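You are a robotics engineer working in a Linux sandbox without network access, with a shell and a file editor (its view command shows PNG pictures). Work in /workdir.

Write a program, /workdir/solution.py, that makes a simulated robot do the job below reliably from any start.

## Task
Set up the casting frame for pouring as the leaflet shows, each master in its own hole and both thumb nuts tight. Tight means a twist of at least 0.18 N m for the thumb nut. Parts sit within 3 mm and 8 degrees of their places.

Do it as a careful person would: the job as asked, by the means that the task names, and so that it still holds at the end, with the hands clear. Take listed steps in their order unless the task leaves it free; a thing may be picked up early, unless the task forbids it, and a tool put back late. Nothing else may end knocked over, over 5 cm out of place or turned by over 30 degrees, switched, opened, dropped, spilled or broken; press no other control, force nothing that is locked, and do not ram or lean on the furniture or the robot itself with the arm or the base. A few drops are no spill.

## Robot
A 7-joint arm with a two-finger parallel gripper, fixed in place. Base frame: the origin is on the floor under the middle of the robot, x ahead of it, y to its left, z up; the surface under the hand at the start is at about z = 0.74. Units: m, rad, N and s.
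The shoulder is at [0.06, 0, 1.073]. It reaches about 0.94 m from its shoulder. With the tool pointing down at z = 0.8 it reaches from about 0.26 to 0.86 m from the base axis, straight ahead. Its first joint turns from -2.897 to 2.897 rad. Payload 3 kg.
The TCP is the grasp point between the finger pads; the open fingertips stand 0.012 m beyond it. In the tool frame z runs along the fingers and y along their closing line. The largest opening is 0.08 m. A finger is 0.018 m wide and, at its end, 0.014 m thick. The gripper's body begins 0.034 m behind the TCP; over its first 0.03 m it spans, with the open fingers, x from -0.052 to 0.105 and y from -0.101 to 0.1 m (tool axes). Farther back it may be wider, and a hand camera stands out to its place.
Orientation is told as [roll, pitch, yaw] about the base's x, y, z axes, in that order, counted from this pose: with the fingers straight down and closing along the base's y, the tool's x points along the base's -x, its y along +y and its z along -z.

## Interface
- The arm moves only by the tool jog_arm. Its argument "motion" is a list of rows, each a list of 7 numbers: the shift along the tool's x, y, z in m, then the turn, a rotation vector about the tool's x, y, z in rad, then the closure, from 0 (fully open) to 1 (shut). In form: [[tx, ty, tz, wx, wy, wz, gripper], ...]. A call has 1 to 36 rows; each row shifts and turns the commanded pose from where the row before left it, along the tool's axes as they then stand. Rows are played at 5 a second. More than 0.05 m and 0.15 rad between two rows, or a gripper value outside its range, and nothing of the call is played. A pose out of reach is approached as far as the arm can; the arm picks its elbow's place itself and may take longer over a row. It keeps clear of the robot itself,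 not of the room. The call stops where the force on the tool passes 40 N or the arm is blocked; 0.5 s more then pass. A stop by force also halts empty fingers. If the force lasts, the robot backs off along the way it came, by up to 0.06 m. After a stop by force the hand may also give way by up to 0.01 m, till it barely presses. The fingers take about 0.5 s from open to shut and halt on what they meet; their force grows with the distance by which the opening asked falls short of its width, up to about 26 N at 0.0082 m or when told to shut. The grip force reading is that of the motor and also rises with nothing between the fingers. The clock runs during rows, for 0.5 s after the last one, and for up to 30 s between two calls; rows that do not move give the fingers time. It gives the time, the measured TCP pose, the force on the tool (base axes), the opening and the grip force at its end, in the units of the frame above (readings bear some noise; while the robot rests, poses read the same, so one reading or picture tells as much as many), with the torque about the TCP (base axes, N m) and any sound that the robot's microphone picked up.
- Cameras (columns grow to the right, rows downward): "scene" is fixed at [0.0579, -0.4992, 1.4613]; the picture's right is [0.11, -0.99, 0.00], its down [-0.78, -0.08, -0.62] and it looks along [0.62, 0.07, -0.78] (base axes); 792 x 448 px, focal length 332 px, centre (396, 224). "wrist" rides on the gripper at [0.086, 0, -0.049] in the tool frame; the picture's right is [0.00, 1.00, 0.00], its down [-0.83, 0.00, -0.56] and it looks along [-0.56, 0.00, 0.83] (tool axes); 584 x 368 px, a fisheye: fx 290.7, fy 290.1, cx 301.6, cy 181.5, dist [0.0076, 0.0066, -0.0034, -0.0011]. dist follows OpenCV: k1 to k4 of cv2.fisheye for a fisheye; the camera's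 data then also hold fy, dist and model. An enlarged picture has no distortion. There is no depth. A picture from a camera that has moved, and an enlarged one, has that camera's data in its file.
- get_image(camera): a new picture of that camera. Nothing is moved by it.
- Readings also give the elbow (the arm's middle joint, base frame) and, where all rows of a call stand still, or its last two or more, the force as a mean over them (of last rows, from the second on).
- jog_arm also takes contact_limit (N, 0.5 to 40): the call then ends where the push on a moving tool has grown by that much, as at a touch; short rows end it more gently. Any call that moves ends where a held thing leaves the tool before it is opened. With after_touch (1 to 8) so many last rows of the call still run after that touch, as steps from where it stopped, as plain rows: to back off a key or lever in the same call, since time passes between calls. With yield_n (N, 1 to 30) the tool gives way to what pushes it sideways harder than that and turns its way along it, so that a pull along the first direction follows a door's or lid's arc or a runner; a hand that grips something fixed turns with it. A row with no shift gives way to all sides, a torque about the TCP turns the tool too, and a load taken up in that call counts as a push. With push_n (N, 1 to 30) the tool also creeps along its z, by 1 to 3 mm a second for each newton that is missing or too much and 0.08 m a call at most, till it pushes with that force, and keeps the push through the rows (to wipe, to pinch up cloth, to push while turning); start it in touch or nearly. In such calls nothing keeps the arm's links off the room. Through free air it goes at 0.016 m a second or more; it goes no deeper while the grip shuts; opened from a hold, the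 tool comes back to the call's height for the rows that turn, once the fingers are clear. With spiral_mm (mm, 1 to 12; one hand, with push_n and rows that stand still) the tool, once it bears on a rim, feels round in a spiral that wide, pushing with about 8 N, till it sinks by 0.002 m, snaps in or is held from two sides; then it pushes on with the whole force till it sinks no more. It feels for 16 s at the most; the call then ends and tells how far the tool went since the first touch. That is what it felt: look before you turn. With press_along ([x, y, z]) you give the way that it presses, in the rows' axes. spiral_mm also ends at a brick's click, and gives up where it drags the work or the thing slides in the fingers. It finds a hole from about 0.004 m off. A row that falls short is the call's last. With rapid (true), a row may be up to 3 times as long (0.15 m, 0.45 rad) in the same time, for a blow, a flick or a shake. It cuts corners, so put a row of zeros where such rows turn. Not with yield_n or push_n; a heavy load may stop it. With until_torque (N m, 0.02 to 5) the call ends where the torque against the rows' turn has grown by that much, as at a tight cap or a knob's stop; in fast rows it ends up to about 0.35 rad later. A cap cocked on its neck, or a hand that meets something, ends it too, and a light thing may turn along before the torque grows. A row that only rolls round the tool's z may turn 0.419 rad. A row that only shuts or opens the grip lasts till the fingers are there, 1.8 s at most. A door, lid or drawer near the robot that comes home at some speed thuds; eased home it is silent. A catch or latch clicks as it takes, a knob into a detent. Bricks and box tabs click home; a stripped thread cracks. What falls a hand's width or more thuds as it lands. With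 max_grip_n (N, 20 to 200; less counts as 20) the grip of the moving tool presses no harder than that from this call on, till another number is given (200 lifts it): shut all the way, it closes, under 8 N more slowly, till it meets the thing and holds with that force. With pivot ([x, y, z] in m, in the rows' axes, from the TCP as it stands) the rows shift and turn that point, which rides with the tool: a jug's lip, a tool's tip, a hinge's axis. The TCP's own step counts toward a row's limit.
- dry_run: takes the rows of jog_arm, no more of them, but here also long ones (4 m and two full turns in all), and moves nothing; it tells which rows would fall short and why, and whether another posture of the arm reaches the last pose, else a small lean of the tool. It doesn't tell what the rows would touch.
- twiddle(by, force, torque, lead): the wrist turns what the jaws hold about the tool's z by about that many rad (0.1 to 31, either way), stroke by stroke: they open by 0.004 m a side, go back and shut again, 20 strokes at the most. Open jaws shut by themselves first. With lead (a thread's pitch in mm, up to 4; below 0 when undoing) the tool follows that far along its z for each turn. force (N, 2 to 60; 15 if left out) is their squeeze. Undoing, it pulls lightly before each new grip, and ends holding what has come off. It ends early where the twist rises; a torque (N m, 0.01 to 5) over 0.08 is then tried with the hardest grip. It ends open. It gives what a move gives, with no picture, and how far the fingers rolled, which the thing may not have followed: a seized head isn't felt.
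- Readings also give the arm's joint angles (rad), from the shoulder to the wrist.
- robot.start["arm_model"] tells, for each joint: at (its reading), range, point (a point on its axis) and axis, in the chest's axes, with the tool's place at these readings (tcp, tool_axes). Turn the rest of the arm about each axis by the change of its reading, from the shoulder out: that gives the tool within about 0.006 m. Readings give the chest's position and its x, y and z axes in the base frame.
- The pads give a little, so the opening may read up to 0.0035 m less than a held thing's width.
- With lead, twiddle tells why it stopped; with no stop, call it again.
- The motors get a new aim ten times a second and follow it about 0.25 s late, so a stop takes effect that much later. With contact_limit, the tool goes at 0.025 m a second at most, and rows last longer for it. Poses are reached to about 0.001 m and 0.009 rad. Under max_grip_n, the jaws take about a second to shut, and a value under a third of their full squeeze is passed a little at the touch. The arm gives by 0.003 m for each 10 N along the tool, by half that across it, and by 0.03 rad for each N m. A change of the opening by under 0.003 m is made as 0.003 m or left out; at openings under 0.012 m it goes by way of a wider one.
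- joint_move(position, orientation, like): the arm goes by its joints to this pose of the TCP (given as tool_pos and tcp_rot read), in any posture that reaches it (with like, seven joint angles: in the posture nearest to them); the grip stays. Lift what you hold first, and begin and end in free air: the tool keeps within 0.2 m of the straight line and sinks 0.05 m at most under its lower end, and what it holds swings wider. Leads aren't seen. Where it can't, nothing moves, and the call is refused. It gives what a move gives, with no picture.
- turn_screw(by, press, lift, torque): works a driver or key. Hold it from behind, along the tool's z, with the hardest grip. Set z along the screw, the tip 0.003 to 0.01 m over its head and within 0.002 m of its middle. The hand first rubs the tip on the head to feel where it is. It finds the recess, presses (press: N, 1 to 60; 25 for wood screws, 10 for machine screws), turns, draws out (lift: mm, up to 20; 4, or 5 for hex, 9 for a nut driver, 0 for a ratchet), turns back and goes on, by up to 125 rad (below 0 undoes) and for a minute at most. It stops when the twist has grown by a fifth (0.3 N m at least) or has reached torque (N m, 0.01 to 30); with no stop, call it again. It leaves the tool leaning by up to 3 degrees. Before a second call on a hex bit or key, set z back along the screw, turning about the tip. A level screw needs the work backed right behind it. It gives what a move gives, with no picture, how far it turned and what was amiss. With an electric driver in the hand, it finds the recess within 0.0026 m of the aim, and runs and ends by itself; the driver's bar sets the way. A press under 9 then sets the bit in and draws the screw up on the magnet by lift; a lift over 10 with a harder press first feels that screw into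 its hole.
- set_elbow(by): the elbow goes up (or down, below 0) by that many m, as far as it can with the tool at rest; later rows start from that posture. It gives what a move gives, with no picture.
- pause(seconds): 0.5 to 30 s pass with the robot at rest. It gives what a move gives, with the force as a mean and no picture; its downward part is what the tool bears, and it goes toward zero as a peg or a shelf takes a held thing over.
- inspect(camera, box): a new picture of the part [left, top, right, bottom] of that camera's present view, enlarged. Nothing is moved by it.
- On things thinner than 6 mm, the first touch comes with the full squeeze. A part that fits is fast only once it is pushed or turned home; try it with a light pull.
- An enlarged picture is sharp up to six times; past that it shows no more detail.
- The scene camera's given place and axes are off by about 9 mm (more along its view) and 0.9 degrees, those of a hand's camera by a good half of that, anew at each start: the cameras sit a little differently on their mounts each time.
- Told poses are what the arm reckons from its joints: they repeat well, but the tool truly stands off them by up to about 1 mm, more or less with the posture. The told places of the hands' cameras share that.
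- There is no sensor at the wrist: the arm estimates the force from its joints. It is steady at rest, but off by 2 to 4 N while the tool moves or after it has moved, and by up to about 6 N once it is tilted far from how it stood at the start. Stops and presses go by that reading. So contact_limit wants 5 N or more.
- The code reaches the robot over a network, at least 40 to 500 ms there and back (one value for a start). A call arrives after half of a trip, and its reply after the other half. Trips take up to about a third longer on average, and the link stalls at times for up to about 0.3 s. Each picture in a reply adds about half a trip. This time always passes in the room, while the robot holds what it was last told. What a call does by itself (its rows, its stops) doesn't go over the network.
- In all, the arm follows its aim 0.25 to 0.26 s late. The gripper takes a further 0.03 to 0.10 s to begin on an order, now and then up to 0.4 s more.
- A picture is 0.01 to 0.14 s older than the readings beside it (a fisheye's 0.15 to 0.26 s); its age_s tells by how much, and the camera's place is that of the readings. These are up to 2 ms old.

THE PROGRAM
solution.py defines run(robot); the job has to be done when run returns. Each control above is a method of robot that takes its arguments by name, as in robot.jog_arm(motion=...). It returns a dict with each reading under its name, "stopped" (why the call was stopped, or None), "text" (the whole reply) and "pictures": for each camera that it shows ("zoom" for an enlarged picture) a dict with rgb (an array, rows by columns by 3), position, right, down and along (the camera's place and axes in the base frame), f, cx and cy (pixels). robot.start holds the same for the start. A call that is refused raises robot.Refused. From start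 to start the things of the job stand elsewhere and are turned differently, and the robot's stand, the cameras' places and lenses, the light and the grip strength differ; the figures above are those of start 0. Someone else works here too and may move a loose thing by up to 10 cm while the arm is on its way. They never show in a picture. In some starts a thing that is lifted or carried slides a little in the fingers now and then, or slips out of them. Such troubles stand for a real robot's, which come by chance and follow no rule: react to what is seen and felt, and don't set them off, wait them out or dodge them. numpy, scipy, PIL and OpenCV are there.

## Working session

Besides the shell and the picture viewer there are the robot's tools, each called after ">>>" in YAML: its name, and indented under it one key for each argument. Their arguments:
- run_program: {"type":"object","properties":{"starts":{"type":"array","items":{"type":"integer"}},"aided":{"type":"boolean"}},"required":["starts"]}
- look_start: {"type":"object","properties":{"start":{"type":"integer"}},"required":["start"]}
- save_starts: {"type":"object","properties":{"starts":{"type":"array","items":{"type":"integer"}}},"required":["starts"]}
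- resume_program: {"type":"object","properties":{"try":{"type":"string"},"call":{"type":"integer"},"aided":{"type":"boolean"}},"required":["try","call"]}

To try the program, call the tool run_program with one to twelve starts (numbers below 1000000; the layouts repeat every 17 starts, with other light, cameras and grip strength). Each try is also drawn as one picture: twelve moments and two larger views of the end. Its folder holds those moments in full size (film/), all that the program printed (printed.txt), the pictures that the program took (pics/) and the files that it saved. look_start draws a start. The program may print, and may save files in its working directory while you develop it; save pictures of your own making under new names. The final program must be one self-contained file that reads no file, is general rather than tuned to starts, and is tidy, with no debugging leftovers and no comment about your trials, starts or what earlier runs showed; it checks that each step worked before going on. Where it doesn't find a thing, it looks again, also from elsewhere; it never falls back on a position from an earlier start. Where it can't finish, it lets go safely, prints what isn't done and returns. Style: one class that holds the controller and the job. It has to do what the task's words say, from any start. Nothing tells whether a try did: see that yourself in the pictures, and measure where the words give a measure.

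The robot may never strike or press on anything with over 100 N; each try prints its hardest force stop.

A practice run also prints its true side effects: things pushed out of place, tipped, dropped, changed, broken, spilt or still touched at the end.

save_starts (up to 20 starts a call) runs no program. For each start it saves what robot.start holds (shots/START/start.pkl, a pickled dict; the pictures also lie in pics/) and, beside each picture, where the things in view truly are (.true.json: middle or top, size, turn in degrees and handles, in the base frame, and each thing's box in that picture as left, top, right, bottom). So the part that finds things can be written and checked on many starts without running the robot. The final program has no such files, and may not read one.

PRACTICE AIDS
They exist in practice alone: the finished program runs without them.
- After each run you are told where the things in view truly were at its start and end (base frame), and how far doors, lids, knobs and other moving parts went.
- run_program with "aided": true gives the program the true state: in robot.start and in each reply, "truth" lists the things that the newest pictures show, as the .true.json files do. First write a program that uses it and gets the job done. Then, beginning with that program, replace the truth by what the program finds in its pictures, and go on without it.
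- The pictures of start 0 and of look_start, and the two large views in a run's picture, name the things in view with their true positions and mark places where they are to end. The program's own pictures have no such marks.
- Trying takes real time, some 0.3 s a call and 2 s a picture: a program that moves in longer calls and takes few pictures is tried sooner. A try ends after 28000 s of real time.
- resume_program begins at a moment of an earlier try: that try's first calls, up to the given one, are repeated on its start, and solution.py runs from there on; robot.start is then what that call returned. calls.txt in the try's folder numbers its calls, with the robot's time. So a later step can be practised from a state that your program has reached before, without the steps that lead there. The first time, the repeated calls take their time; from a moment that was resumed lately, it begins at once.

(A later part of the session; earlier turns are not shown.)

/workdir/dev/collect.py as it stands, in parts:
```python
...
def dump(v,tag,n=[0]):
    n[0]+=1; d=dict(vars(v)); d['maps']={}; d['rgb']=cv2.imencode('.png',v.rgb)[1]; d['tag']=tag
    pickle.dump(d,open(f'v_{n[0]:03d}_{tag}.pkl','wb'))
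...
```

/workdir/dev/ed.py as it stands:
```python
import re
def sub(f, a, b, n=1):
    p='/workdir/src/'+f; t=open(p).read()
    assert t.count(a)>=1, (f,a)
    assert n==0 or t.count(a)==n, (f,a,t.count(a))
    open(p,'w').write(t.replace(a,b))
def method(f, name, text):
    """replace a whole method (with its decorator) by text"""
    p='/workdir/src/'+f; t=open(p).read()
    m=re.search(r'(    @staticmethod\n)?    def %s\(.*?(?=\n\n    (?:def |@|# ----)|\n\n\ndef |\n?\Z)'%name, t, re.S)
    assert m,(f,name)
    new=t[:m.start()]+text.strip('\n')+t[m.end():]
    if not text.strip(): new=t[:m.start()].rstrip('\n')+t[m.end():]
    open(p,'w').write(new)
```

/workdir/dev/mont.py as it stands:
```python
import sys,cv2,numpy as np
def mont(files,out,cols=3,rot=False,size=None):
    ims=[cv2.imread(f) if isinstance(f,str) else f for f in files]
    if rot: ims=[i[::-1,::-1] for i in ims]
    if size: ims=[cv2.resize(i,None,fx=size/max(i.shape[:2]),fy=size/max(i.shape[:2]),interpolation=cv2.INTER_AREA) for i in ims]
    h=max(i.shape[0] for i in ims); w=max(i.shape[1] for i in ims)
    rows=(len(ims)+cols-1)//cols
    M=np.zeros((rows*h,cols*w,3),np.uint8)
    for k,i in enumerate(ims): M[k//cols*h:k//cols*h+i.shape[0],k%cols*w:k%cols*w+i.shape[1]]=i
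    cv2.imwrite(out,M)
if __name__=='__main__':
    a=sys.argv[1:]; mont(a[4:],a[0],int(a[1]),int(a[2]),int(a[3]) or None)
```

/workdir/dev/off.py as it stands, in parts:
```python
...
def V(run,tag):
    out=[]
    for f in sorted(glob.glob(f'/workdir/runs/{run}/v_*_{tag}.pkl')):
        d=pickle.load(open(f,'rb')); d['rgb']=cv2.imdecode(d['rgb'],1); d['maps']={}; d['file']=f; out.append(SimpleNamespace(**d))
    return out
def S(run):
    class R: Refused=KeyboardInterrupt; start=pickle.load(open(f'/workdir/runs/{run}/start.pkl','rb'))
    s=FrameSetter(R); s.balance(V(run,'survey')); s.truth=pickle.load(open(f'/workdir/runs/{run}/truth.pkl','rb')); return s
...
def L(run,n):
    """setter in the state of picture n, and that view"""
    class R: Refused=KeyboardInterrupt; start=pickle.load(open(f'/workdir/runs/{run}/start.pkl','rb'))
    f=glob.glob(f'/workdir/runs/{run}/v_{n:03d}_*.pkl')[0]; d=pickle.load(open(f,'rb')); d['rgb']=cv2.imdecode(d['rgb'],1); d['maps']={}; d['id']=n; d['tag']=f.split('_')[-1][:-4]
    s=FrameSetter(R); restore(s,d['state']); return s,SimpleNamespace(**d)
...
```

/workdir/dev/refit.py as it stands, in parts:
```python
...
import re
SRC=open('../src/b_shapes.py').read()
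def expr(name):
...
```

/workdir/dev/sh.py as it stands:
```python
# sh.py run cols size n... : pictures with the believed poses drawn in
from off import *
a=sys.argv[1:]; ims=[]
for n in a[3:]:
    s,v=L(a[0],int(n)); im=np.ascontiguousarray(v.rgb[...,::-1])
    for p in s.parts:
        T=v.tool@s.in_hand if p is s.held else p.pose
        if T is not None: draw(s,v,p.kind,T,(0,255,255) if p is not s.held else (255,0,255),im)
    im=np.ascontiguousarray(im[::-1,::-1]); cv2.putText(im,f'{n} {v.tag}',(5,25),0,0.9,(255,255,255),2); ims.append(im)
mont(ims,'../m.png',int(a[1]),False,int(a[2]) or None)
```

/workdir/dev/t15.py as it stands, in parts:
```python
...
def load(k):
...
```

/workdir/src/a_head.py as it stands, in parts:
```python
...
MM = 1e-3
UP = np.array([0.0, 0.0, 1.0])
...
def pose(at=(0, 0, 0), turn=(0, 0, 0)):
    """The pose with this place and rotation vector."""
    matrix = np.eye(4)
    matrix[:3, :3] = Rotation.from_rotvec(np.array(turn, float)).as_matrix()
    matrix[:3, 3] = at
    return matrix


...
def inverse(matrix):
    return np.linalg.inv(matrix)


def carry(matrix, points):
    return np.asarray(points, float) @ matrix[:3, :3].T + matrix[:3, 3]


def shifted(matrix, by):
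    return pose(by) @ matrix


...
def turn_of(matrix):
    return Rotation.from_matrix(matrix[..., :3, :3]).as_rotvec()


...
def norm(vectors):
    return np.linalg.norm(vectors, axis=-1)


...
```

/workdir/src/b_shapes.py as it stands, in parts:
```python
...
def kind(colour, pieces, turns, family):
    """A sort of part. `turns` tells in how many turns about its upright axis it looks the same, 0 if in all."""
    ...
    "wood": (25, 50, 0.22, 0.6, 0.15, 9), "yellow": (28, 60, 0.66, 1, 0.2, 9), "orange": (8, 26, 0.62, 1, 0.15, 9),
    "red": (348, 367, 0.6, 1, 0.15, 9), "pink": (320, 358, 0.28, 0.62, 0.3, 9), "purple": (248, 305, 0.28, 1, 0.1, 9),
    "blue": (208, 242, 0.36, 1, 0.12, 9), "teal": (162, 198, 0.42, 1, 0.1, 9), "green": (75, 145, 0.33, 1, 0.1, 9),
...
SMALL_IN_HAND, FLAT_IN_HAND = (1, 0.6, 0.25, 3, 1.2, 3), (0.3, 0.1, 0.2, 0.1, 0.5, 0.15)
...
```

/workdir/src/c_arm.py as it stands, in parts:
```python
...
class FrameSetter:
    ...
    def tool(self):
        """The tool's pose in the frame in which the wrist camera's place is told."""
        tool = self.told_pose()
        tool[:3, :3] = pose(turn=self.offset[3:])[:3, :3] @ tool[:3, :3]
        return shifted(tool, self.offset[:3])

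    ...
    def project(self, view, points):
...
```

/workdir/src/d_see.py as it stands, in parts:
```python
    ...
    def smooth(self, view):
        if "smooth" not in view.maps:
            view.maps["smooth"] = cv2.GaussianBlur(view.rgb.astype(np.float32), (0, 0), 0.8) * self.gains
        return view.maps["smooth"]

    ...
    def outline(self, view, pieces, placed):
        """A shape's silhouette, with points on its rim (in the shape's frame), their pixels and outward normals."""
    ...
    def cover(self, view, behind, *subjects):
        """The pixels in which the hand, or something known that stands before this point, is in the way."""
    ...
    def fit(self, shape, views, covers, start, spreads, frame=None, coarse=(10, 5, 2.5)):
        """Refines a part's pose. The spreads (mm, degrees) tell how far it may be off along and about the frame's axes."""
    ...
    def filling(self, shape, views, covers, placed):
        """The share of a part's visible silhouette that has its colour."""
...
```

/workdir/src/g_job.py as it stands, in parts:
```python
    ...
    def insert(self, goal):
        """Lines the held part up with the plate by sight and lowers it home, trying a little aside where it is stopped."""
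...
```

View /workdir/m.png

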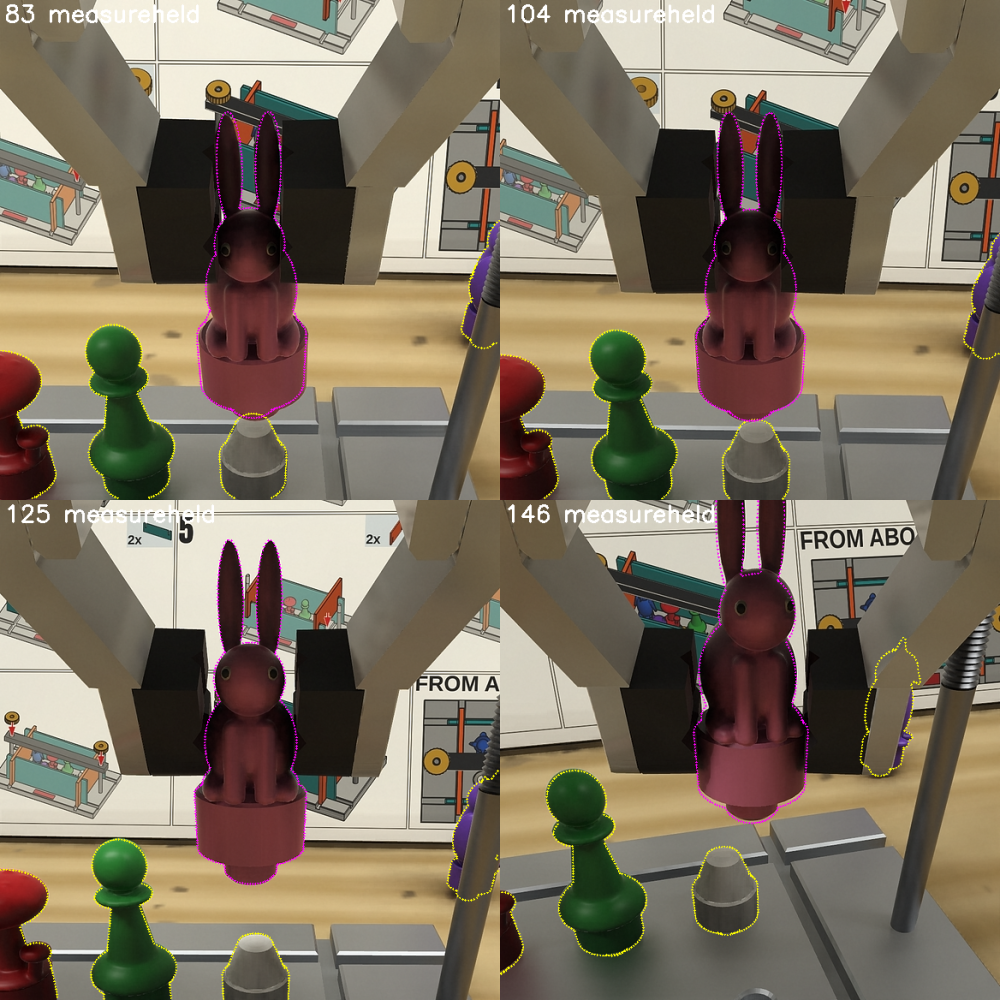

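```bash
cd /workdir/dev && cat off.py | head -40; cat > t129.py <<'E'
from off import *
for n in 83,104,125,146:
    s,v=L('038_start1068',n); p=s.held
    T=v.tool@s.in_hand; point=carry(T,p.kind.middle); cover=s.cover(v,point,p)
    m=s.outline(v,p.kind.pieces,T)[0]>cover
    h,sa,va=cv2.split(cv2.cvtColor(s.smooth(v),cv2.COLOR_RGB2HSV))
    wood=(h>28)&(h<46)&(sa>.28)&(sa<.55); va/= np.median(va[wood]) if wood.mean()>.03 else 150
    hh=np.where(h<180,h+360,h)
    print(n,s.gains,'fill %.2f'%s.filling(p.kind,[v],[cover],T),'h',np.percentile(hh[m],[5,25,50,75,95]).round(),'s',np.percentile(sa[m],[5,25,50,75,95]).round(2),'v',np.percentile(va[m],[5,25,50,75,95]).round(2))
E
python3 t129.py
```

```text
import os; os.environ['OPENBLAS_NUM_THREADS']='1'
import glob,pickle,time,sys
exec(compile(''.join(open(f).read() for f in sorted(glob.glob('/workdir/src/*.py'))),'core','exec'),globals())
np.set_printoptions(precision=2,suppress=True,linewidth=180)
def V(run,tag):
    out=[]
    for f in sorted(glob.glob(f'/workdir/runs/{run}/v_*_{tag}.pkl')):
        d=pickle.load(open(f,'rb')); d['rgb']=cv2.imdecode(d['rgb'],1); d['maps']={}; d['file']=f; out.append(SimpleNamespace(**d))
    return out
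def S(run):
    class R: Refused=KeyboardInterrupt; start=pickle.load(open(f'/workdir/runs/{run}/start.pkl','rb'))
    s=FrameSetter(R); s.balance(V(run,'survey')); s.truth=pickle.load(open(f'/workdir/runs/{run}/truth.pkl','rb')); return s
def tpose(t): return upright((*t['centre'][:2],t['foot_top_z'][0]),np.radians(t['yaw']))
def cal(run):
    s=S(run); s.plate=tpose([t for t in s.truth if 'plate' in t['name']][0]); s.true_plate=s.plate; s.ok=s.calibrate(V(run,'plate')); return s
def kindname(t):
    n=t['name']; return 'cone' if 'cone' in n else n.replace(' master','')
def draw(s,v,shape,T,col=(0,255,255),im=None):
    im=np.ascontiguousarray(v.rgb[...,::-1]) if im is None else im
    for q in s.outline(v,shape.pieces if hasattr(shape,'pieces') else shape,T)[2]: cv2.circle(im,tuple(map(int,np.round(q*4))),3,col,-1,shift=2)
    return im
from mont import mont
def restore(s,d):
    for k,v in d.items():
        if k not in('parts','held','n'): setattr(s,k,v)
    for p,q in zip(s.parts,d['parts']): vars(p).update(q)
    s.held=None if d['held'] is None else s.parts[d['held']]
def L(run,n):
    """setter in the state of picture n, and that view"""
    class R: Refused=KeyboardInterrupt; start=pickle.load(open(f'/workdir/runs/{run}/start.pkl','rb'))
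    f=glob.glob(f'/workdir/runs/{run}/v_{n:03d}_*.pkl')[0]; d=pickle.load(open(f,'rb')); d['rgb']=cv2.imdecode(d['rgb'],1); d['maps']={}; d['id']=n; d['tag']=f.split('_')[-1][:-4]
    s=FrameSetter(R); restore(s,d['state']); return s,SimpleNamespace(**d)
def ST(run,name):
    class R: Refused=KeyboardInterrupt; start=pickle.load(open(f'/workdir/runs/{run}/start.pkl','rb'))
    s=FrameSetter(R); restore(s,pickle.load(open(sorted(glob.glob(f'/workdir/runs/{run}/state_{name}*.pkl'))[0],'rb'))); return s
def ps(T): return 'None' if T is None else '[%.1f %.1f %.1f y%.1f t%.1f]' % (*(T[:3, 3] * 1e3), np.degrees(yaw_of(T)), np.degrees(tilt_of(T)))
83 [0.99 1.   1.01] fill 0.22 h [352. 357. 359. 361. 370.] s [0.36 0.48 0.51 0.53 0.59] v [0.19 0.35 0.8  0.92 0.98]
104 [0.99 1.   1.01] fill 0.15 h [353. 358. 360. 362. 368.] s [0.36 0.49 0.52 0.54 0.6 ] v [0.18 0.32 0.76 0.91 0.99]
125 [0.99 1.   1.01] fill 0.14 h [355. 359. 360. 362. 375.] s [0.32 0.49 0.52 0.54 0.59] v [0.28 0.47 0.77 0.96 1.03]
146 [0.99 1.   1.01] fill 0.38 h [350. 355. 359. 362. 380.] s [0.29 0.49 0.52 0.55 0.61] v [0.23 0.42 0.57 0.85 1.21]
```

```bash
cd /workdir/dev && cat > t130.py <<'E'
from off import *
import sys
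runs=sorted(glob.glob('/workdir/runs/03[0258]_*'))[int(sys.argv[1])::2]
out=[]
for r in runs:
    run=r.split('/')[-1]; last=None
    for f in sorted(glob.glob(r+'/v_*_measureheld.pkl')+glob.glob(r+'/v_*_pick.pkl')):
        n=int(f.split('/')[-1][2:5])
        try: s,v=L(run,n)
        except Exception as e: continue
        if v.tag=='pick':
            c=[p for p in s.parts if p.pose is not None and not p.done]
            p=min(c,key=lambda p:norm(s.project(v,carry(p.pose,p.kind.middle))-np.array(v.rgb.shape[1::-1])/2) if p.kind.small else 1e9); T=p.pose
            if not p.kind.small or norm((T-v.tool)[:2,3])>0.03: continue
        else:
            p=s.held
            key=s.gripped.tobytes()
            if key==last: continue
            last=key; T=v.tool@s.in_hand
        point=carry(T,p.kind.middle); cover=s.cover(v,point,p)
        m=cv2.erode(s.outline(v,p.kind.pieces,T)[0],np.ones((9,9)))>cover
        if m.sum()<200: continue
        h,sa,va=cv2.split(cv2.cvtColor(s.smooth(v),cv2.COLOR_RGB2HSV))
        wood=(h>28)&(h<46)&(sa>.28)&(sa<.55); va/= np.median(va[wood]) if wood.mean()>.03 else 150
        hh=np.where(h<100,h+360,h) if p.kind.colour in('pink','red') else h
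        out.append((p.name,v.tag,run,n,s.filling(p.kind,[v],[cover],T),np.percentile(hh[m],[25,50,75]),np.percentile(sa[m],[25,50,75]),np.percentile(va[m],[25,50,75])))
pickle.dump(out,open(f'/tmp/c{sys.argv[1]}.pkl','wb'))
E
(python3 t130.py 0 & python3 t130.py 1; wait); python3 - <<'E'
import pickle,numpy as np
np.set_printoptions(precision=2,suppress=True,linewidth=180)
o=pickle.load(open('/tmp/c0.pkl','rb'))+pickle.load(open('/tmp/c1.pkl','rb'))
for name in sorted({x[0] for x in o}):
  for tag in 'measureheld','pick':
    a=[x for x in o if x[0]==name and x[1]==tag]
    if not a: continue
    f=np.array([x[4] for x in a]); H,S,V=(np.array([x[i] for x in a]) for i in (5,6,7))
    print(f'{name:10s} {tag[:4]} n{len(a):3d} fill',np.percentile(f,[0,5,15,50]),'h',np.percentile(H[:,0],3).round(),np.median(H[:,1]).round(),np.percentile(H[:,2],97).round(),'s %.2f %.2f %.2f'%(np.percentile(S[:,0],3),np.median(S[:,1]),np.percentile(S[:,2],97)),'v %.2f %.2f'%(np.percentile(V[:,0],3),np.median(V[:,1])),[(x[2][-4:],x[3]) for x in sorted(a,key=lambda x:x[4])[:3]])
E
```

```text
cat        meas n 60 fill [0.63 0.7  0.73 0.87] h 40.0 45.0 47.0 s 0.56 0.90 0.94 v 0.44 0.87 [('1070', 112), ('1069', 120), ('1035', 127)]
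cat        pick n 31 fill [0.93 0.95 0.96 0.97] h 43.0 46.0 47.0 s 0.86 0.92 0.96 v 0.76 1.10 [('1067', 106), ('1072', 161), ('1033', 104)]
clamp bar  meas n 29 fill [0.88 0.92 0.96 0.99] h 137.0 211.0 229.0 s 0.05 0.12 0.20 v 0.07 0.11 [('1066', 189), ('1022', 228), ('1032', 189)]
cone       meas n 72 fill [0.89 0.93 0.97 0.99] h 37.0 47.0 64.0 s 0.04 0.11 0.31 v 0.44 0.88 [('1034', 72), ('1068', 72), ('1025', 122)]
cone       pick n 76 fill [0.   0.   0.96 0.98] h 38.0 46.0 60.0 s 0.05 0.10 0.45 v 0.78 1.17 [('1035', 27), ('1055', 76), ('1059', 27)]
long wall  meas n 73 fill [0.64 0.69 0.78 0.86] h 167.0 181.0 182.0 s 0.37 0.73 0.78 v 0.45 0.70 [('1032', 139), ('1032', 150), ('1034', 206)]
mushroom   meas n 35 fill [0.7  0.73 0.77 0.85] h 358.0 360.0 365.0 s 0.64 0.78 0.82 v 0.38 0.62 [('1073', 41), ('1022', 41), ('1061', 76)]
mushroom   pick n 31 fill [0.   0.43 0.88 0.9 ] h 359.0 360.0 400.0 s 0.40 0.77 0.85 v 0.63 0.93 [('1025', 38), ('1031', 48), ('1069', 49)]
owl        meas n 30 fill [0.87 0.9  0.9  0.93] h 260.0 264.0 273.0 s 0.49 0.59 0.63 v 0.26 0.59 [('1025', 144), ('1063', 99), ('1034', 120)]
owl        pick n 30 fill [0.89 0.9  0.92 0.93] h 260.0 265.0 273.0 s 0.50 0.59 0.63 v 0.40 0.72 [('1066', 93), ('1071', 100), ('1054', 98)]
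pawn       meas n 32 fill [0.88 0.91 0.94 0.97] h 118.0 123.0 128.0 s 0.57 0.61 0.65 v 0.40 0.64 [('1072', 83), ('1069', 72), ('1054', 66)]
pawn       pick n 31 fill [0.95 0.97 0.97 0.98] h 116.0 122.0 127.0 s 0.58 0.62 0.64 v 0.61 0.79 [('1059', 77), ('1054', 65), ('1065', 72)]
penguin    meas n 50 fill [0.75 0.84 0.86 0.93] h 219.0 222.0 225.0 s 0.53 0.68 0.75 v 0.22 0.51 [('1030', 180), ('1068', 50), ('1025', 100)]
penguin    pick n 47 fill [0.87 0.89 0.91 0.94] h 220.0 222.0 225.0 s 0.56 0.69 0.75 v 0.46 0.75 [('1067', 49), ('1072', 66), ('1055', 49)]
rabbit     meas n 44 fill [0.14 0.19 0.5  0.86] h 342.0 349.0 361.0 s 0.41 0.48 0.55 v 0.32 0.74 [('1068', 125), ('1068', 104), ('1034', 83)]
rabbit     pick n 42 fill [0.77 0.79 0.83 0.88] h 342.0 347.0 356.0 s 0.40 0.47 0.53 v 0.61 1.06 [('1034', 108), ('1068', 145), ('1068', 124)]
short wall meas n 73 fill [0.7  0.77 0.81 0.87] h 18.0 21.0 22.0 s 0.67 0.86 0.91 v 0.67 1.12 [('1032', 164), ('1025', 194), ('1020', 160)]
thumb nut  meas n 64 fill [0.77 0.92 0.92 0.93] h 36.0 40.0 41.0 s 0.74 0.80 0.92 v 0.59 0.81 [('1070', 237), ('1025', 233), ('1023', 210)]
thumb nut  pick n 71 fill [0.   0.93 0.94 0.96] h 34.0 40.0 43.0 s 0.74 0.83 0.91 v 0.67 0.90 [('1060', 197), ('1067', 203), ('1069', 230)]
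```

```bash
cd /workdir && python3 - <<'E'
import sys; sys.path.insert(0,'/workdir/dev')
from ed import *
sub('b_shapes.py','"pink": (320, 358,','"pink": (320, 366,')
E
cd dev; cat > t131.py <<'E'
from off import *
o=pickle.load(open('/tmp/c0.pkl','rb'))+pickle.load(open('/tmp/c1.pkl','rb'))
res={}
for name,tag,run,n,f,*_ in o:
    if name not in('rabbit','mushroom'): continue
    s,v=L(run,n); p=[p for p in s.parts if p.name==name][0]
    T=v.tool@s.in_hand if p is s.held else p.pose
    cover=s.cover(v,carry(T,p.kind.middle),p)
    k=SimpleNamespace(**vars(p.kind)); k.colour='pink'
    res.setdefault((name,tag),[]).append(s.filling(k,[v],[cover],T))
for k,x in res.items(): print(k,np.percentile(x,[0,5,15,50,90,100]))
E
python3 t131.py; cd ..; cut -c1-200 runs/038_start1065/log.txt | grep -v " lower False\|fit_plate\|empty_hand\|is_home True\| fit v" | awk '/===== long wall/{f=1} /===== clamp/{f=0} f' | head -100
```

```text
('mushroom', 'pick') [0.   0.   0.01 0.02 0.04 0.04]
('mushroom', 'measureheld') [0.02 0.07 0.07 0.08 0.13 0.19]
('rabbit', 'pick') [0.88 0.92 0.92 0.94 0.97 0.98]
('rabbit', 'measureheld') [0.65 0.7  0.72 0.88 0.94 0.97]
 652.9 #394  ===== long wall move 0 8 real 681
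 665.3 #400  fit_anew v129 [731.1 448.2 746.7 y91.1 t0.2] 0.92
 665.3 #400  plan_placing at [-9.  0. 68.] pitch 0 w 6.0 goal [696.2 168.3 749.2 y-92.8 t0.0]
 682.4 #410  pick width 5.5 force [-1.4, 1.5, 0.0] [-9.5  0.  68.6] [ 0.  -0.1 -0. ]
 690.3 #412  measure_held [-8.6 -0.1 68.6] [-0.1  0.4 -0.1]
 696.8 #418  measure_held [-9.2  0.  68.6] [-0.  -0.  -0.3]
 702.5 #422       ! jog_arm stopped in row 11: the force on the tool changed by as much  force: [0.4, 1.8, 2.8] wrist_torque: [-0.35, 0.13, 0.04] width: 0.0055
 702.5 #422  insert [-0.5 0.7 3.5 y0.1 t0.1]
 707.4 #426  ===== long wall move 1 8 real 742
 716.6 #432  fit_anew v137 [695.7 168.9 750.0 y-92.9 t3.5] 0.89
 716.6 #432  ===== long wall move 0 9 real 750
 727.0 #438  fit_anew v140 [682.7 447.5 746.7 y91.1 t0.1] 0.87
 727.0 #438  plan_placing at [-9.  0. 72.] pitch 0 w 6.0 goal [605.3 173.0 749.2 y87.1 t0.0]
 743.3 #448  pick width 5.5 force [-0.6, 0.0, -0.1] [-9.  -0.  71.6] [-0.  0. -0.]
 747.7 #450  measure_held [-8.3  0.1 71.6] [-0.   0.4 -0.2]
 753.9 #456  measure_held [-8.2  0.1 71.7] [-0.   0.5 -0.2]
 760.0 #460       ! jog_arm stopped in row 14: the force on the tool changed by as much  force: [-0.3, 2.9, 2.6] wrist_torque: [-0.44, -0.15, 0.03] width: 0.0055
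 760.0 #460  insert [-0.5 -0.3 0.6 y-0.1 t0.1]
 765.0 #464  ===== long wall move 1 9 real 800
 773.5 #470  fit_anew v148 [605.6 172.0 749.8 y-92.7 t0.3] 0.88
 773.5 #470  ===== review
 781.8 #476  review []
 781.8 #476  ===== short wall move 0 10 real 815
 792.8 #482  fit_anew v154 [634.8 446.3 746.0 y91.1 t0.2] 0.96
 792.8 #482  plan_placing at [27.  0. 72.] pitch 0 w 6.0 goal [646.7 91.2 749.2 y-2.8 t0.0]
 808.5 #492  pick width 5.5 force [-2.6, 2.5, 0.5] [27.2  0.  71.6] [ 0.  -0.1  0. ]
 813.1 #494  measure_held [26.9  0.3 71.4] [-0.  -0.1 -0.2]
 817.4 #499  measure_held [26.9  0.3 71.4] [-0.  -0.1 -0.2]
 828.1 #503       ! jog_arm stopped in row 36: the force on the tool changed by as much  force: [-0.5, 0.9, 2.9] wrist_torque: [-0.13, 0.08, 0.12] width: 0.0053
 828.1 #503  insert [0.6 0.8 36.4 y0.2 t0.1]
 832.6 #507  ===== short wall move 1 10 real 880
 841.8 #513  fit_anew v162 [647.6 91.8 784.6 y-2.2 t0.1] 0.92
 841.8 #513  is_home False [0.9 0.7 35.4 y0.5 t0.1]
 841.8 #513  plan_parking short wall at [-18.   0.  68.] pitch 0 w 6.0 goal [444.0 422.0 740.4 y60.0 t0.0]
 856.9 #523  pick width 5.5 force [0.0, -0.2, -0.2] [-18.2  -0.   67.8] [-0.  -0.1 -0. ]
 861.0 #525  measure_held [-18.2   0.3  67.8] [ 0.1 -0.1 -0.2]
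 868.6 #530       ! jog_arm stopped in row 8: the force on the tool changed by as much a force: [-0.4, -1.8, 1.6] wrist_torque: [0.13, 0.09, 0.08] width: 0.0055
 873.7 #534  set_down 
 873.7 #534  ===== review
 883.7 #540  review []
 883.7 #540  ===== long wall move 2 8 real 932
 892.6 #546  fit_anew v170 [695.6 169.6 749.9 y-92.8 t5.6] 0.89
 892.6 #546  is_home False [-1.2 -0.5 0.7 y-0.1 t5.6]
 892.6 #546  plan_placing at [-18.   0.  68.] pitch 0 w 6.0 goal [696.0 168.4 749.2 y-92.7 t0.0]
 906.5 #556  pick width 5.5 force [0.6, 0.5, -0.3] [17.4 -0.  68.6] [   0.3   -0.  -180. ]
 907.9 #557       ! jog_arm stopped in row 3: the held thing left the tool; the commande force: [1.9, -0.3, 1.3] wrist_torque: [-0.03, 0.27, 0.22] width: 0.0
 907.9 #557  SETBACK in travel the long wall slipped out of the fingers
 941.2 #585  spot_parts v174 missing [] tilted []
 941.2 #585  ===== review
 960.2 #591  review []
 960.2 #591  ===== long wall move 3 8 real 1012
 969.4 #597  fit_anew v190 [696.6 179.3 749.9 y87.2 t5.4] 0.90
 969.4 #597  is_home False [11.1 0.2 0.7 y-0.0 t5.4]
 969.4 #597  plan_placing at [ 9.  0. 68.] pitch 0 w 6.0 goal [696.2 168.3 749.2 y87.2 t0.0]
 982.6 #607  pick width 5.5 force [-0.2, 2.3, 0.7] [ 8.4 -0.  68.4] [-0.  -0.1  0. ]
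 984.8 #609  measure_held [ 8.6  0.2 68.3] [-0.   0.1 -0.1]
 991.0 #615  measure_held [ 8.8  0.1 68.2] [-0.   0.2 -0.1]
 997.0 #619       ! jog_arm stopped in row 14: the force on the tool changed by as much  force: [-2.1, 0.2, 0.5] wrist_torque: [-0.07, -0.16, 0.02] width: 0.0057
 997.0 #619  insert [-0.5 -0.1 0.5 y-0.2 t0.3]
1002.5 #623  ===== long wall move 2 9 real 1080
1011.1 #629  fit_anew v198 [606.2 172.4 750.5 y-92.7 t6.6] 0.84
1011.1 #629  is_home False [0.4 0.5 1.3 y-0.0 t6.6]
1011.1 #629  plan_parking long wall at [ 0.  0. 68.] pitch 0 w 6.0 goal [372.0 566.0 740.4 y-105.0 t0.0]
1027.8 #639  pick width 5.7 force [-0.5, -0.7, 2.5] [-1.2 -0.  68.1] [ -0.7   0.  180. ]
1034.1 #642  measure_held [-1.4  0.2 68.1] [ -0.9  -0.  179.8]
1041.0 #647       ! jog_arm stopped in row 5: the force on the tool changed by as much a force: [0.9, -1.4, 2.4] wrist_torque: [0.15, 0.14, 0.22] width: 0.0055
1045.9 #651  set_down 
1045.9 #651  ===== review
1056.7 #657  review []
1056.7 #657  ===== long wall move 4 8 real 1152
1065.6 #663  fit_anew v206 [686.1 169.4 749.6 y-92.7 t0.4] 0.88
1065.6 #663  ===== long wall move 3 9 real 1160
1076.3 #669  fit_anew v209 [372.9 565.9 740.3 y-104.7 t0.0] 0.86
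1076.3 #669  plan_placing at [ 9.  0. 72.] pitch 0 w 6.0 goal [595.5 173.8 749.2 y-92.6 t0.0]
1091.5 #679  pick width 5.5 force [1.1, -0.1, -0.8] [-9.5 -0.  72. ] [   0.2   -0.  -180. ]
1096.4 #680  travel miss [ 2.3  1.7 -1.1] [-0.52, 0.461, 0.826, 2.155, -0.517, 0.724, -0.88]
1096.4 #681  measure_held [-9.7  0.2 72.1] [ -0.7  -0.1 179.8]
1102.6 #687  measure_held [-9.3  0.1 72.1] [ -0.2  -0.  179.8]
1107.5 #691       ! jog_arm stopped in row 8: the force on the tool changed by as much a force: [1.2, -0.9, 1.5] wrist_torque: [0.1, 0.22, 0.11] width: 0.0053
1108.3 #692  rise 9.8
1110.6 #695  measure_held [-9.5 -0.  72.1] [   0.3   -0.  -180. ]
1115.8 #699       ! jog_arm stopped in row 8: the force on the tool changed by as much a force: [0.5, -0.4, 2.8] wrist_torque: [0.02, 0.08, 0.22] width: 0.0053
1116.5 #700  rise 9.8
1118.9 #703  measure_held [-9.5  0.  72.1] [   0.4   -0.  -179.8]
1124.1 #707       ! jog_arm stopped in row 9: the force on the tool changed by as much a force: [0.5, -2.2, 1.5] wrist_torque: [0.18, 0.02, 0.08] width: 0.0053
1124.8 #708  rise 9.9
1127.2 #711  measure_held [-9.7  0.1 72. ] [   0.5    0.  -180. ]
1132.1 #715       ! jog_arm stopped in row 8: the force on the tool changed by as much a force: [-1.4, -0.4, 2.2] wrist_torque: [-0.18, -0.04, 0.0] width: 0.0053
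1132.9 #716  rise 10.0
1135.2 #719  measure_held [-9.6 -0.1 72.1] [   0.6   -0.1 -180. ]
1140.0 #723       ! jog_arm stopped in row 8: the force on the tool changed by as much a force: [0.9, -0.8, 3.6] wrist_torque: [0.06, -0.05, 0.19] width: 0.0053
1140.8 #724  rise 10.1
1143.1 #727  measure_held [-9.4  0.1 72. ] [   0.2    0.  -179.9]
1148.2 #731       ! jog_arm stopped in row 9: the force on the tool changed by as much a force: [1.4, -2.0, 0.9] wrist_torque: [0.14, 0.21, -0.01] width: 0.0053
1148.9 #732  rise 10.0
1151.1 #735  measure_held [-9.7  0.1 72.1] [ -0.6  -0.  180. ]
1156.0 #739       ! jog_arm stopped in row 8: the force on the tool changed by as much a force: [0.9, 0.4, 1.6] wrist_torque: [-0.1, 0.0, 0.13] width: 0.0053
1156.8 #740  rise 10.2
1159.3 #743  measure_held [-9.5  0.  72. ] [   0.2    0.  -179.9]
1164.1 #747       ! jog_arm stopped in row 8: the force on the tool changed by as much a force: [-0.3, 0.8, 2.1] wrist_torque: [-0.2, -0.08, 0.19] width: 0.0053
```

```bash
cd /workdir; cut -c1-200 runs/038_start1065/log.txt | awk '$1>1034 && $1<1112 || $1>1172 && $1<1420' | grep -v " lower False\|empty_hand\|is_home True" | head -90; ls runs/038_start1065 | grep "^v_2[0-3]" | tr '\n' ' '
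```

```text
1034.1 #642  fit v202 0.87 moved [-0.1 -0.2 0.0 y-0.2 t0.1]
1034.1 #642  measure_held [-1.4  0.2 68.1] [ -0.9  -0.  179.8]
1041.0 #647       ! jog_arm stopped in row 5: the force on the tool changed by as much a force: [0.9, -1.4, 2.4] wrist_torque: [0.15, 0.14, 0.22] width: 0.0055
1045.9 #651  set_down 
1045.9 #651  ===== review
1056.7 #657  fit_plate v203 0.72 moved [-0.5 -10.3 -0.1 y0.1 t0.0]
1056.7 #657  fit v203 0.73 moved [0.3 -0.1 -0.3 y-0.0 t0.8]
1056.7 #657  fit v203 0.92 moved [-0.5 0.3 -0.3 y-0.3 t1.2]
1056.7 #657  fit v203 0.90 moved [-0.1 0.3 -0.4 y1.9 t0.0]
1056.7 #657  fit v203 0.91 moved [0.1 0.1 -0.3 y0.2 t0.1]
1056.7 #657  fit v203 0.66 moved [0.1 0.5 -1.0 y-0.1 t0.2]
1056.7 #657  fit v203 0.91 moved [-0.2 -0.0 -0.4 y2.6 t0.0]
1056.7 #657  fit v203 0.89 moved [-0.2 0.3 -0.5 y0.4 t0.2]
1056.7 #657  fit v203 0.87 moved [-0.3 0.2 -0.1 y-2.2 t0.3]
1056.7 #657  review []
1056.7 #657  ===== long wall move 4 8 real 1152
1065.6 #663  fit_anew v206 [686.1 169.4 749.6 y-92.7 t0.4] 0.88
1065.6 #663  ===== long wall move 3 9 real 1160
1076.3 #669  fit_anew v209 [372.9 565.9 740.3 y-104.7 t0.0] 0.86
1076.3 #669  plan_placing at [ 9.  0. 72.] pitch 0 w 6.0 goal [595.5 173.8 749.2 y-92.6 t0.0]
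1082.0 #672  fit v212 0.92 moved [0.1 0.4 0.0 y0.0 t0.0]
1091.5 #679  pick width 5.5 force [1.1, -0.1, -0.8] [-9.5 -0.  72. ] [   0.2   -0.  -180. ]
1096.4 #680  travel miss [ 2.3  1.7 -1.1] [-0.52, 0.461, 0.826, 2.155, -0.517, 0.724, -0.88]
1096.4 #681  fit v213 0.87 moved [-0.3 -0.2 -0.0 y-0.2 t0.3]
1096.4 #681  measure_held [-9.7  0.2 72.1] [ -0.7  -0.1 179.8]
1096.4 #682  fit_plate v214 0.76 moved [0.1 0.2 -0.0 y-0.2 t0.0]
1102.6 #687  fit v215 0.87 moved [0.1 -0.1 -0.0 y-0.2 t0.0]
1102.6 #687  measure_held [-9.3  0.1 72.1] [ -0.2  -0.  179.8]
1102.6 #688  fit_plate v216 0.75 moved [-0.2 -0.7 0.0 y0.1 t0.0]
1107.5 #691       ! jog_arm stopped in row 8: the force on the tool changed by as much a force: [1.2, -0.9, 1.5] wrist_torque: [0.1, 0.22, 0.11] width: 0.0053
1108.3 #692  rise 9.8
1110.6 #695  fit v217 0.86 moved [-0.1 0.0 -0.0 y0.0 t0.1]
1110.6 #695  measure_held [-9.5 -0.  72.1] [   0.3   -0.  -180. ]
1110.6 #696  fit_plate v218 0.77 moved [0.3 0.1 0.0 y0.0 t0.0]
1172.2 #755  rise 10.3
1174.8 #758  fit v233 0.77 moved [-0.3 -0.1 -0.0 y0.1 t0.3]
1174.8 #758  fit v233 0.85 moved [-0.5 -0.2 0.0 y-0.0 t0.4]
1174.8 #758  fit v233 0.87 moved [-0.4 -0.2 0.0 y-0.1 t0.3]
1174.8 #758  fit v233 0.87 moved [-0.2 -0.2 0.0 y-0.1 t0.0]
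1174.8 #758  fit v233 0.81 moved [-0.0 -0.3 0.0 y-0.2 t0.1]
1174.8 #758  fit v233 0.77 moved [-0.1 -0.3 0.0 y-0.2 t0.1]
1174.8 #758  measure_held [-9.9  0.2 76. ] [ -0.7  -0.1 179.9]
1174.8 #759  fit_plate v234 0.78 moved [-0.1 -0.0 0.0 y0.0 t0.0]
1178.1 #761       ! jog_arm stopped in row 6: the force on the tool changed by as much a force: [-1.2, 0.7, 1.1] wrist_torque: [-0.09, -0.16, 0.0] width: 0.0053
1178.9 #762  rise 8.0
1178.9 #762  SETBACK in insert the long wall does not go home
1181.3 #763  plan_parking long wall at [ 9.4  0.2 78.1] pitch 0 w 7.3 goal [372.0 566.0 740.4 y-105.0 t0.0]
1191.8 #768       ! jog_arm stopped in row 5: the force on the tool changed by as much a force: [1.3, 1.0, 0.1] wrist_torque: [-0.21, 0.12, 0.1] width: 0.0053
1196.7 #772  set_down 
1231.5 #799  fit_plate v236 0.78 moved [-0.1 0.4 -0.0 y0.1 t0.0]
1231.5 #799  spot_parts v235 missing [] tilted ['thumb nut[450.6 271.4 743.4 y-1.2 t25.1]']
1231.5 #799  ===== review
1258.7 #805  fit_plate v248 0.79 moved [0.1 -0.1 -0.0 y-0.0 t0.0]
1258.7 #805  fit v248 0.71 moved [0.2 -0.0 0.0 y-0.0 t0.8]
1258.7 #805  fit v248 0.92 moved [-0.4 0.2 -0.0 y0.1 t1.4]
1258.7 #805  fit v248 0.89 moved [-0.0 0.2 -0.2 y2.3 t0.1]
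1258.7 #805  fit v248 0.90 moved [0.0 0.0 -0.0 y0.3 t0.1]
1258.7 #805  fit v248 0.69 moved [-0.2 0.2 -0.4 y0.2 t0.4]
1258.7 #805  fit v248 0.91 moved [-0.2 0.0 -0.0 y2.2 t0.3]
1258.7 #805  fit v248 0.88 moved [-0.1 0.2 -0.3 y0.4 t0.2]
1258.7 #805  fit v248 0.87 moved [-0.3 0.2 0.1 y-2.6 t0.3]
1258.7 #805  fit v248 0.92 moved [0.5 -0.2 0.5 y-0.1 t0.4]
1258.7 #805  review []
1258.7 #805  ===== long wall move 4 9 real 1477
1270.0 #811  fit_anew v251 [371.8 566.9 740.4 y-104.8 t0.1] 0.90
1270.0 #811  plan_placing at [18.  0. 72.] pitch 0 w 6.0 goal [595.3 173.8 749.2 y-92.6 t0.0]
1276.1 #814  fit v254 0.96 moved [0.1 -0.3 0.0 y-0.1 t0.1]
1285.5 #821  pick width 5.5 force [-0.3, 2.9, -0.9] [-17.5  -0.   71.9] [  0.1   0.  180. ]
1290.4 #823  fit v255 0.90 moved [0.8 -0.1 -0.1 y-0.2 t0.6]
1290.4 #823  measure_held [-16.7   0.1  72.1] [  1.1  -0.  179.8]
1290.4 #824  fit_plate v256 0.76 moved [0.1 0.4 -0.0 y-0.2 t0.0]
1296.4 #829  fit v257 0.90 moved [0.9 -0.1 -0.1 y-0.2 t0.7]
1296.4 #829  measure_held [-16.5   0.1  72.1] [  1.2   0.  179.8]
1296.4 #830  fit_plate v258 0.80 moved [0.0 -0.7 -0.0 y0.1 t0.0]
1302.1 #833       ! jog_arm stopped in row 12: the force on the tool changed by as much  force: [1.5, -0.4, 0.9] wrist_torque: [0.05, 0.02, -0.01] width: 0.0055
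1302.1 #833  insert [-0.1 0.3 2.0 y0.1 t0.1]
1306.8 #837  ===== long wall move 5 9 real 1542
1315.2 #843  fit_anew v259 [596.1 174.4 749.9 y-92.6 t0.4] 0.88
1315.2 #843  ===== review
1323.5 #849  fit_plate v262 0.77 moved [-0.1 0.3 -0.1 y0.0 t0.0]
1323.5 #849  fit v262 0.72 moved [0.3 -0.2 -0.5 y0.1 t0.3]
1323.5 #849  fit v262 0.91 moved [-0.4 0.4 -0.3 y0.1 t1.1]
1323.5 #849  fit v262 0.88 moved [-0.1 0.4 -0.4 y1.9 t0.1]
1323.5 #849  fit v262 0.90 moved [0.2 0.1 -0.3 y0.3 t0.1]
1323.5 #849  fit v262 0.89 moved [-0.3 0.0 -0.6 y2.1 t0.2]
1323.5 #849  fit v262 0.86 moved [-0.2 0.2 -0.7 y0.1 t0.2]
1323.5 #849  fit v262 0.81 moved [-0.5 -0.1 -0.5 y-1.9 t0.2]
1323.5 #849  fit v262 0.92 moved [0.4 -0.2 0.3 y-0.1 t0.3]
1323.5 #849  fit v262 0.92 moved [-0.5 0.3 0.5 y0.0 t0.1]
1323.5 #849  review []
v_200_locate.pkl v_201_pick.pkl v_202_measureheld.pkl v_203_frameviews.pkl v_204_frameviews.pkl v_205_frameviews.pkl v_206_locate.pkl v_207_locate.pkl v_208_locate.pkl v_209_locate.pkl v_210_locate.pkl v_211_locate.pkl v_212_pick.pkl v_213_measureheld.pkl v_214_insert.pkl v_215_measureheld.pkl v_216_insert.pkl v_217_measureheld.pkl v_218_insert.pkl v_219_measureheld.pkl v_220_insert.pkl v_221_measureheld.pkl v_222_insert.pkl v_223_measureheld.pkl v_224_insert.pkl v_225_measureheld.pkl v_226_insert.pkl v_227_measureheld.pkl v_228_insert.pkl v_229_measureheld.pkl v_230_insert.pkl v_231_measureheld.pkl v_232_insert.pkl v_233_measureheld.pkl v_234_insert.pkl v_235_frameviews.pkl v_236_frameviews.pkl v_237_frameviews.pkl v_238_survey.pkl v_239_survey.pkl 
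```

```bash
cd /workdir/dev && python3 sh.py 038_start1065 2 800 217 218 257 258
```

```text
(no output)
```

View /workdir/m.png

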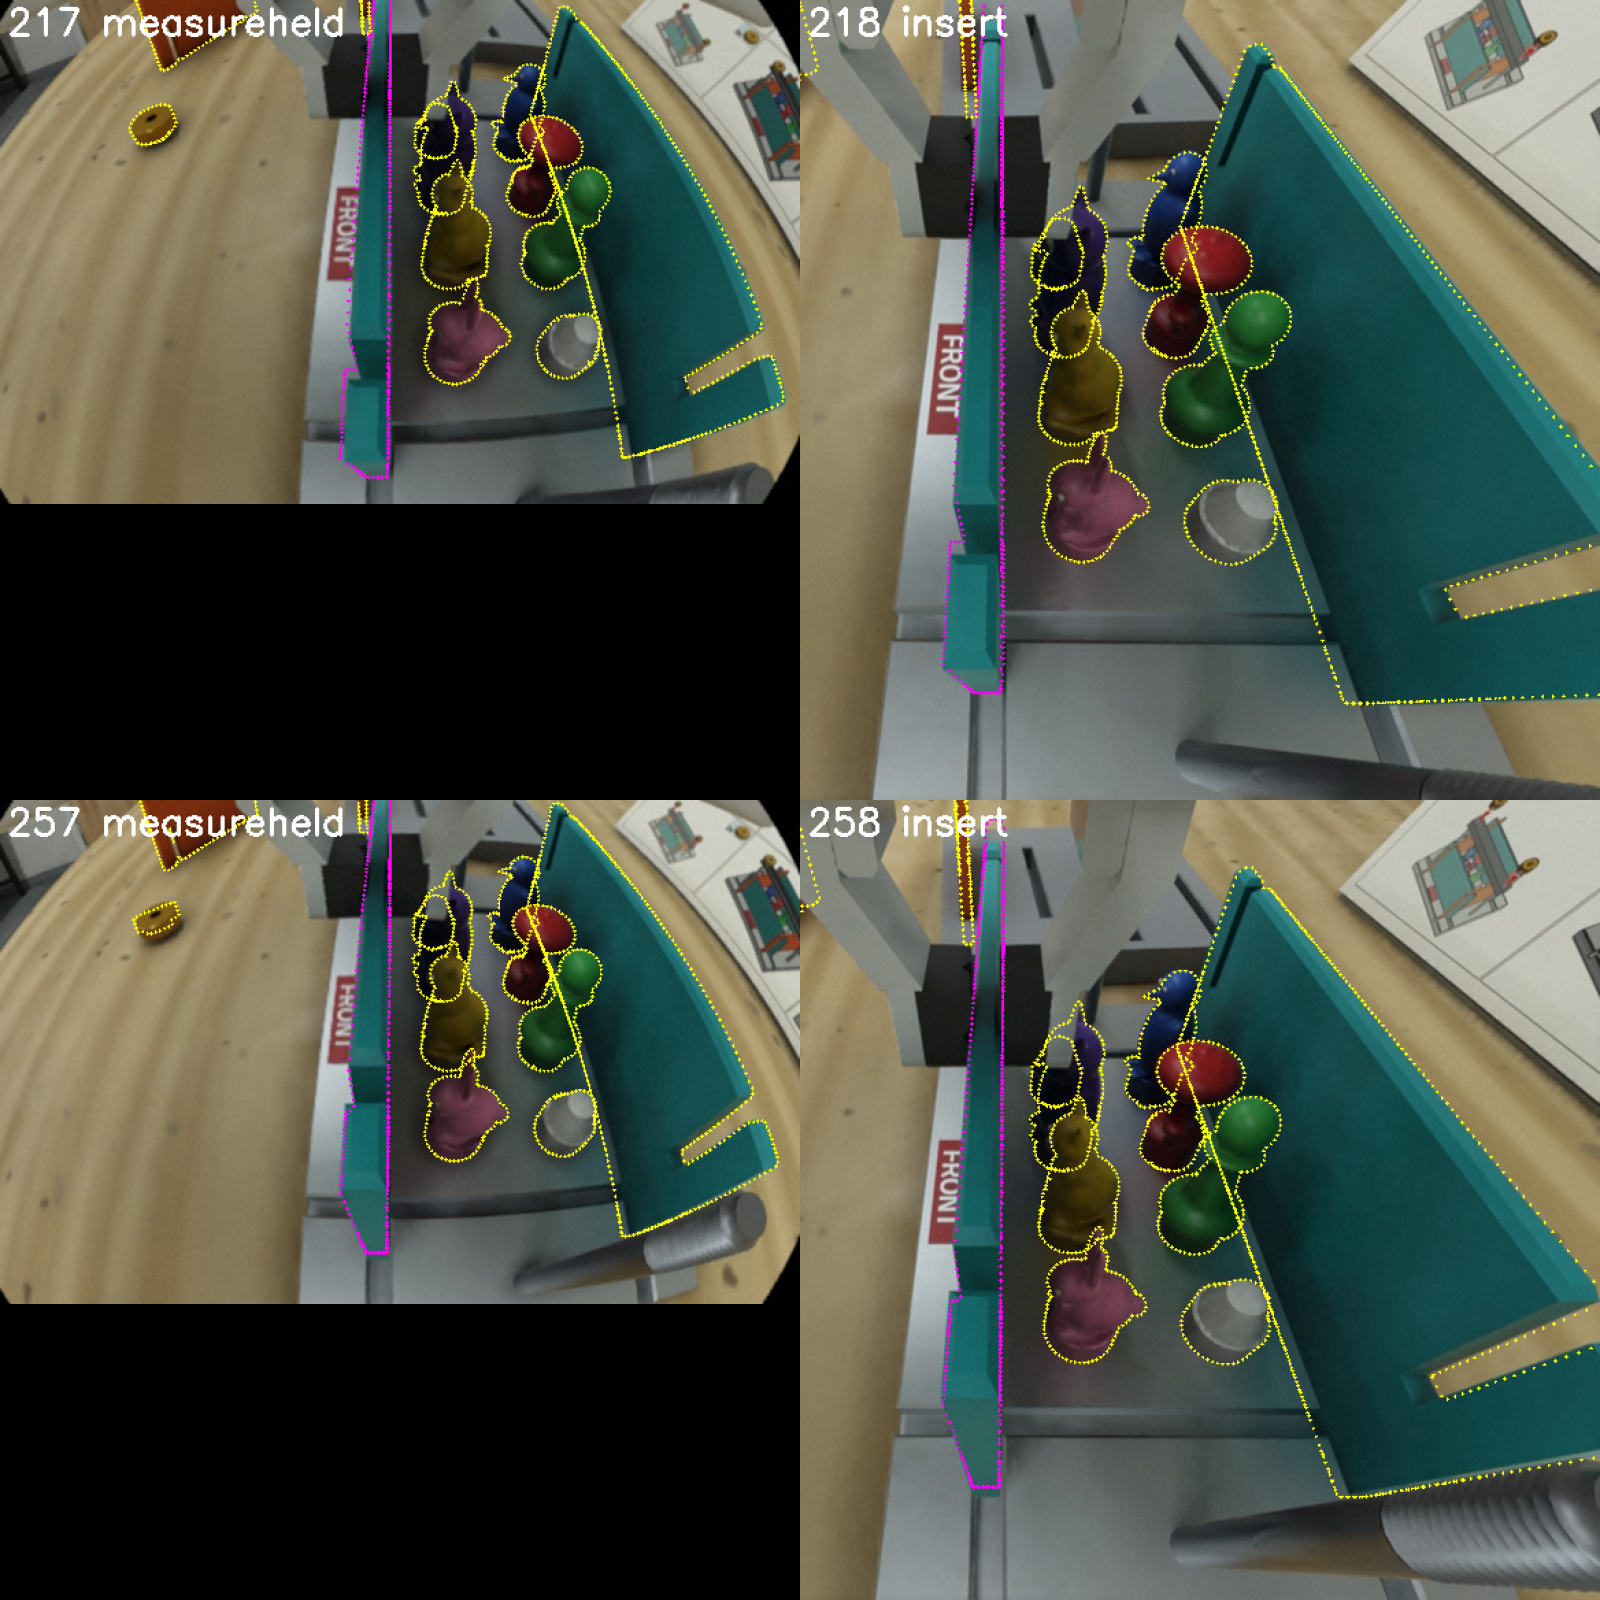

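```bash
cd /workdir/dev && cat > t132.py <<'E'
from off import *
import sys
for run,n in [('038_start1065',n) for n in (213,215,217,219,231,233,255,257)]+[('038_start1065',int(f.split('/')[-1][2:5])) for f in sorted(glob.glob('/workdir/runs/038_start1065/v_1[34]*measureheld.pkl'))]:
    s,v=L(run,n); p=s.held
    point=carry(v.tool@s.in_hand,p.kind.middle); cover=s.cover(v,point,p); g=v.tool@s.gripped; frame=v.tool@pose(carry(s.gripped,s.contact))
    sc=[s.fit(p.kind,[v],[cover],shifted(g,-d*MM*UP),FLAT_IN_HAND,frame,coarse=())[1] for d in (-2,0,2,4,6,8,10)]
    T,b=max((s.fit(p.kind,[v],[cover],shifted(g,-d*MM*UP),(3,0.1,3,0.1,3,0.15),frame,coarse=()) for d in (0,3,6)),key=lambda f:f[1])
    D=inverse(frame)@T@inverse(g)@frame
    print(n,p.name[:5],' '.join('%.2f'%x for x in sc),'free %.2f'%b,D[:3,3]*1e3,np.degrees(turn_of(D)))
E
python3 t132.py
```

```text
213 long  0.82 0.87 0.90 0.91 0.89 0.82 0.76 free 0.94 [0.21 0.22 5.06] [-0.04  2.48  0.15]
215 long  0.84 0.87 0.89 0.87 0.84 0.77 0.72 free 0.92 [0.38 0.13 3.36] [-0.01  2.43  0.12]
217 long  0.81 0.86 0.87 0.87 0.83 0.76 0.69 free 0.87 [0.35 0.04 1.8 ] [ 0.02 -0.38  0.  ]
219 long  0.83 0.87 0.85 0.82 0.77 0.72 0.67 free 0.86 [0.54 0.05 0.84] [-0.01 -0.88 -0.11]
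231 long  0.75 0.85 0.86 0.87 0.84 0.78 0.73 free 0.88 [0.49 0.02 1.79] [ 0.04 -0.71  0.03]
233 long  0.73 0.77 0.85 0.87 0.87 0.81 0.77 free 0.87 [-0.01  0.19  3.28] [-0.04 -1.02  0.12]
255 long  0.91 0.90 0.85 0.79 0.75 0.75 0.76 free 0.92 [0.06 0.21 0.  ] [-0.02  1.94  0.14]
257 long  0.91 0.90 0.83 0.77 0.74 0.73 0.71 free 0.92 [ 0.35  0.15 -1.45] [0.   1.63 0.14]
133 long  0.81 0.81 0.77 0.75 0.74 0.71 0.66 free 0.85 [ 1.03  0.01 -1.12] [0.08 0.79 0.06]
135 long  0.78 0.81 0.81 0.73 0.74 0.73 0.69 free 0.85 [0.76 0.05 0.16] [0.   0.81 0.2 ]
144 long  0.90 0.90 0.86 0.79 0.74 0.70 0.67 free 0.92 [ 0.71  0.14 -1.71] [ 0.01 -0.03  0.15]
146 long  0.86 0.85 0.80 0.74 0.67 0.65 0.66 free 0.89 [ 1.01  0.11 -2.96] [ 0.04 -0.31  0.1 ]
```

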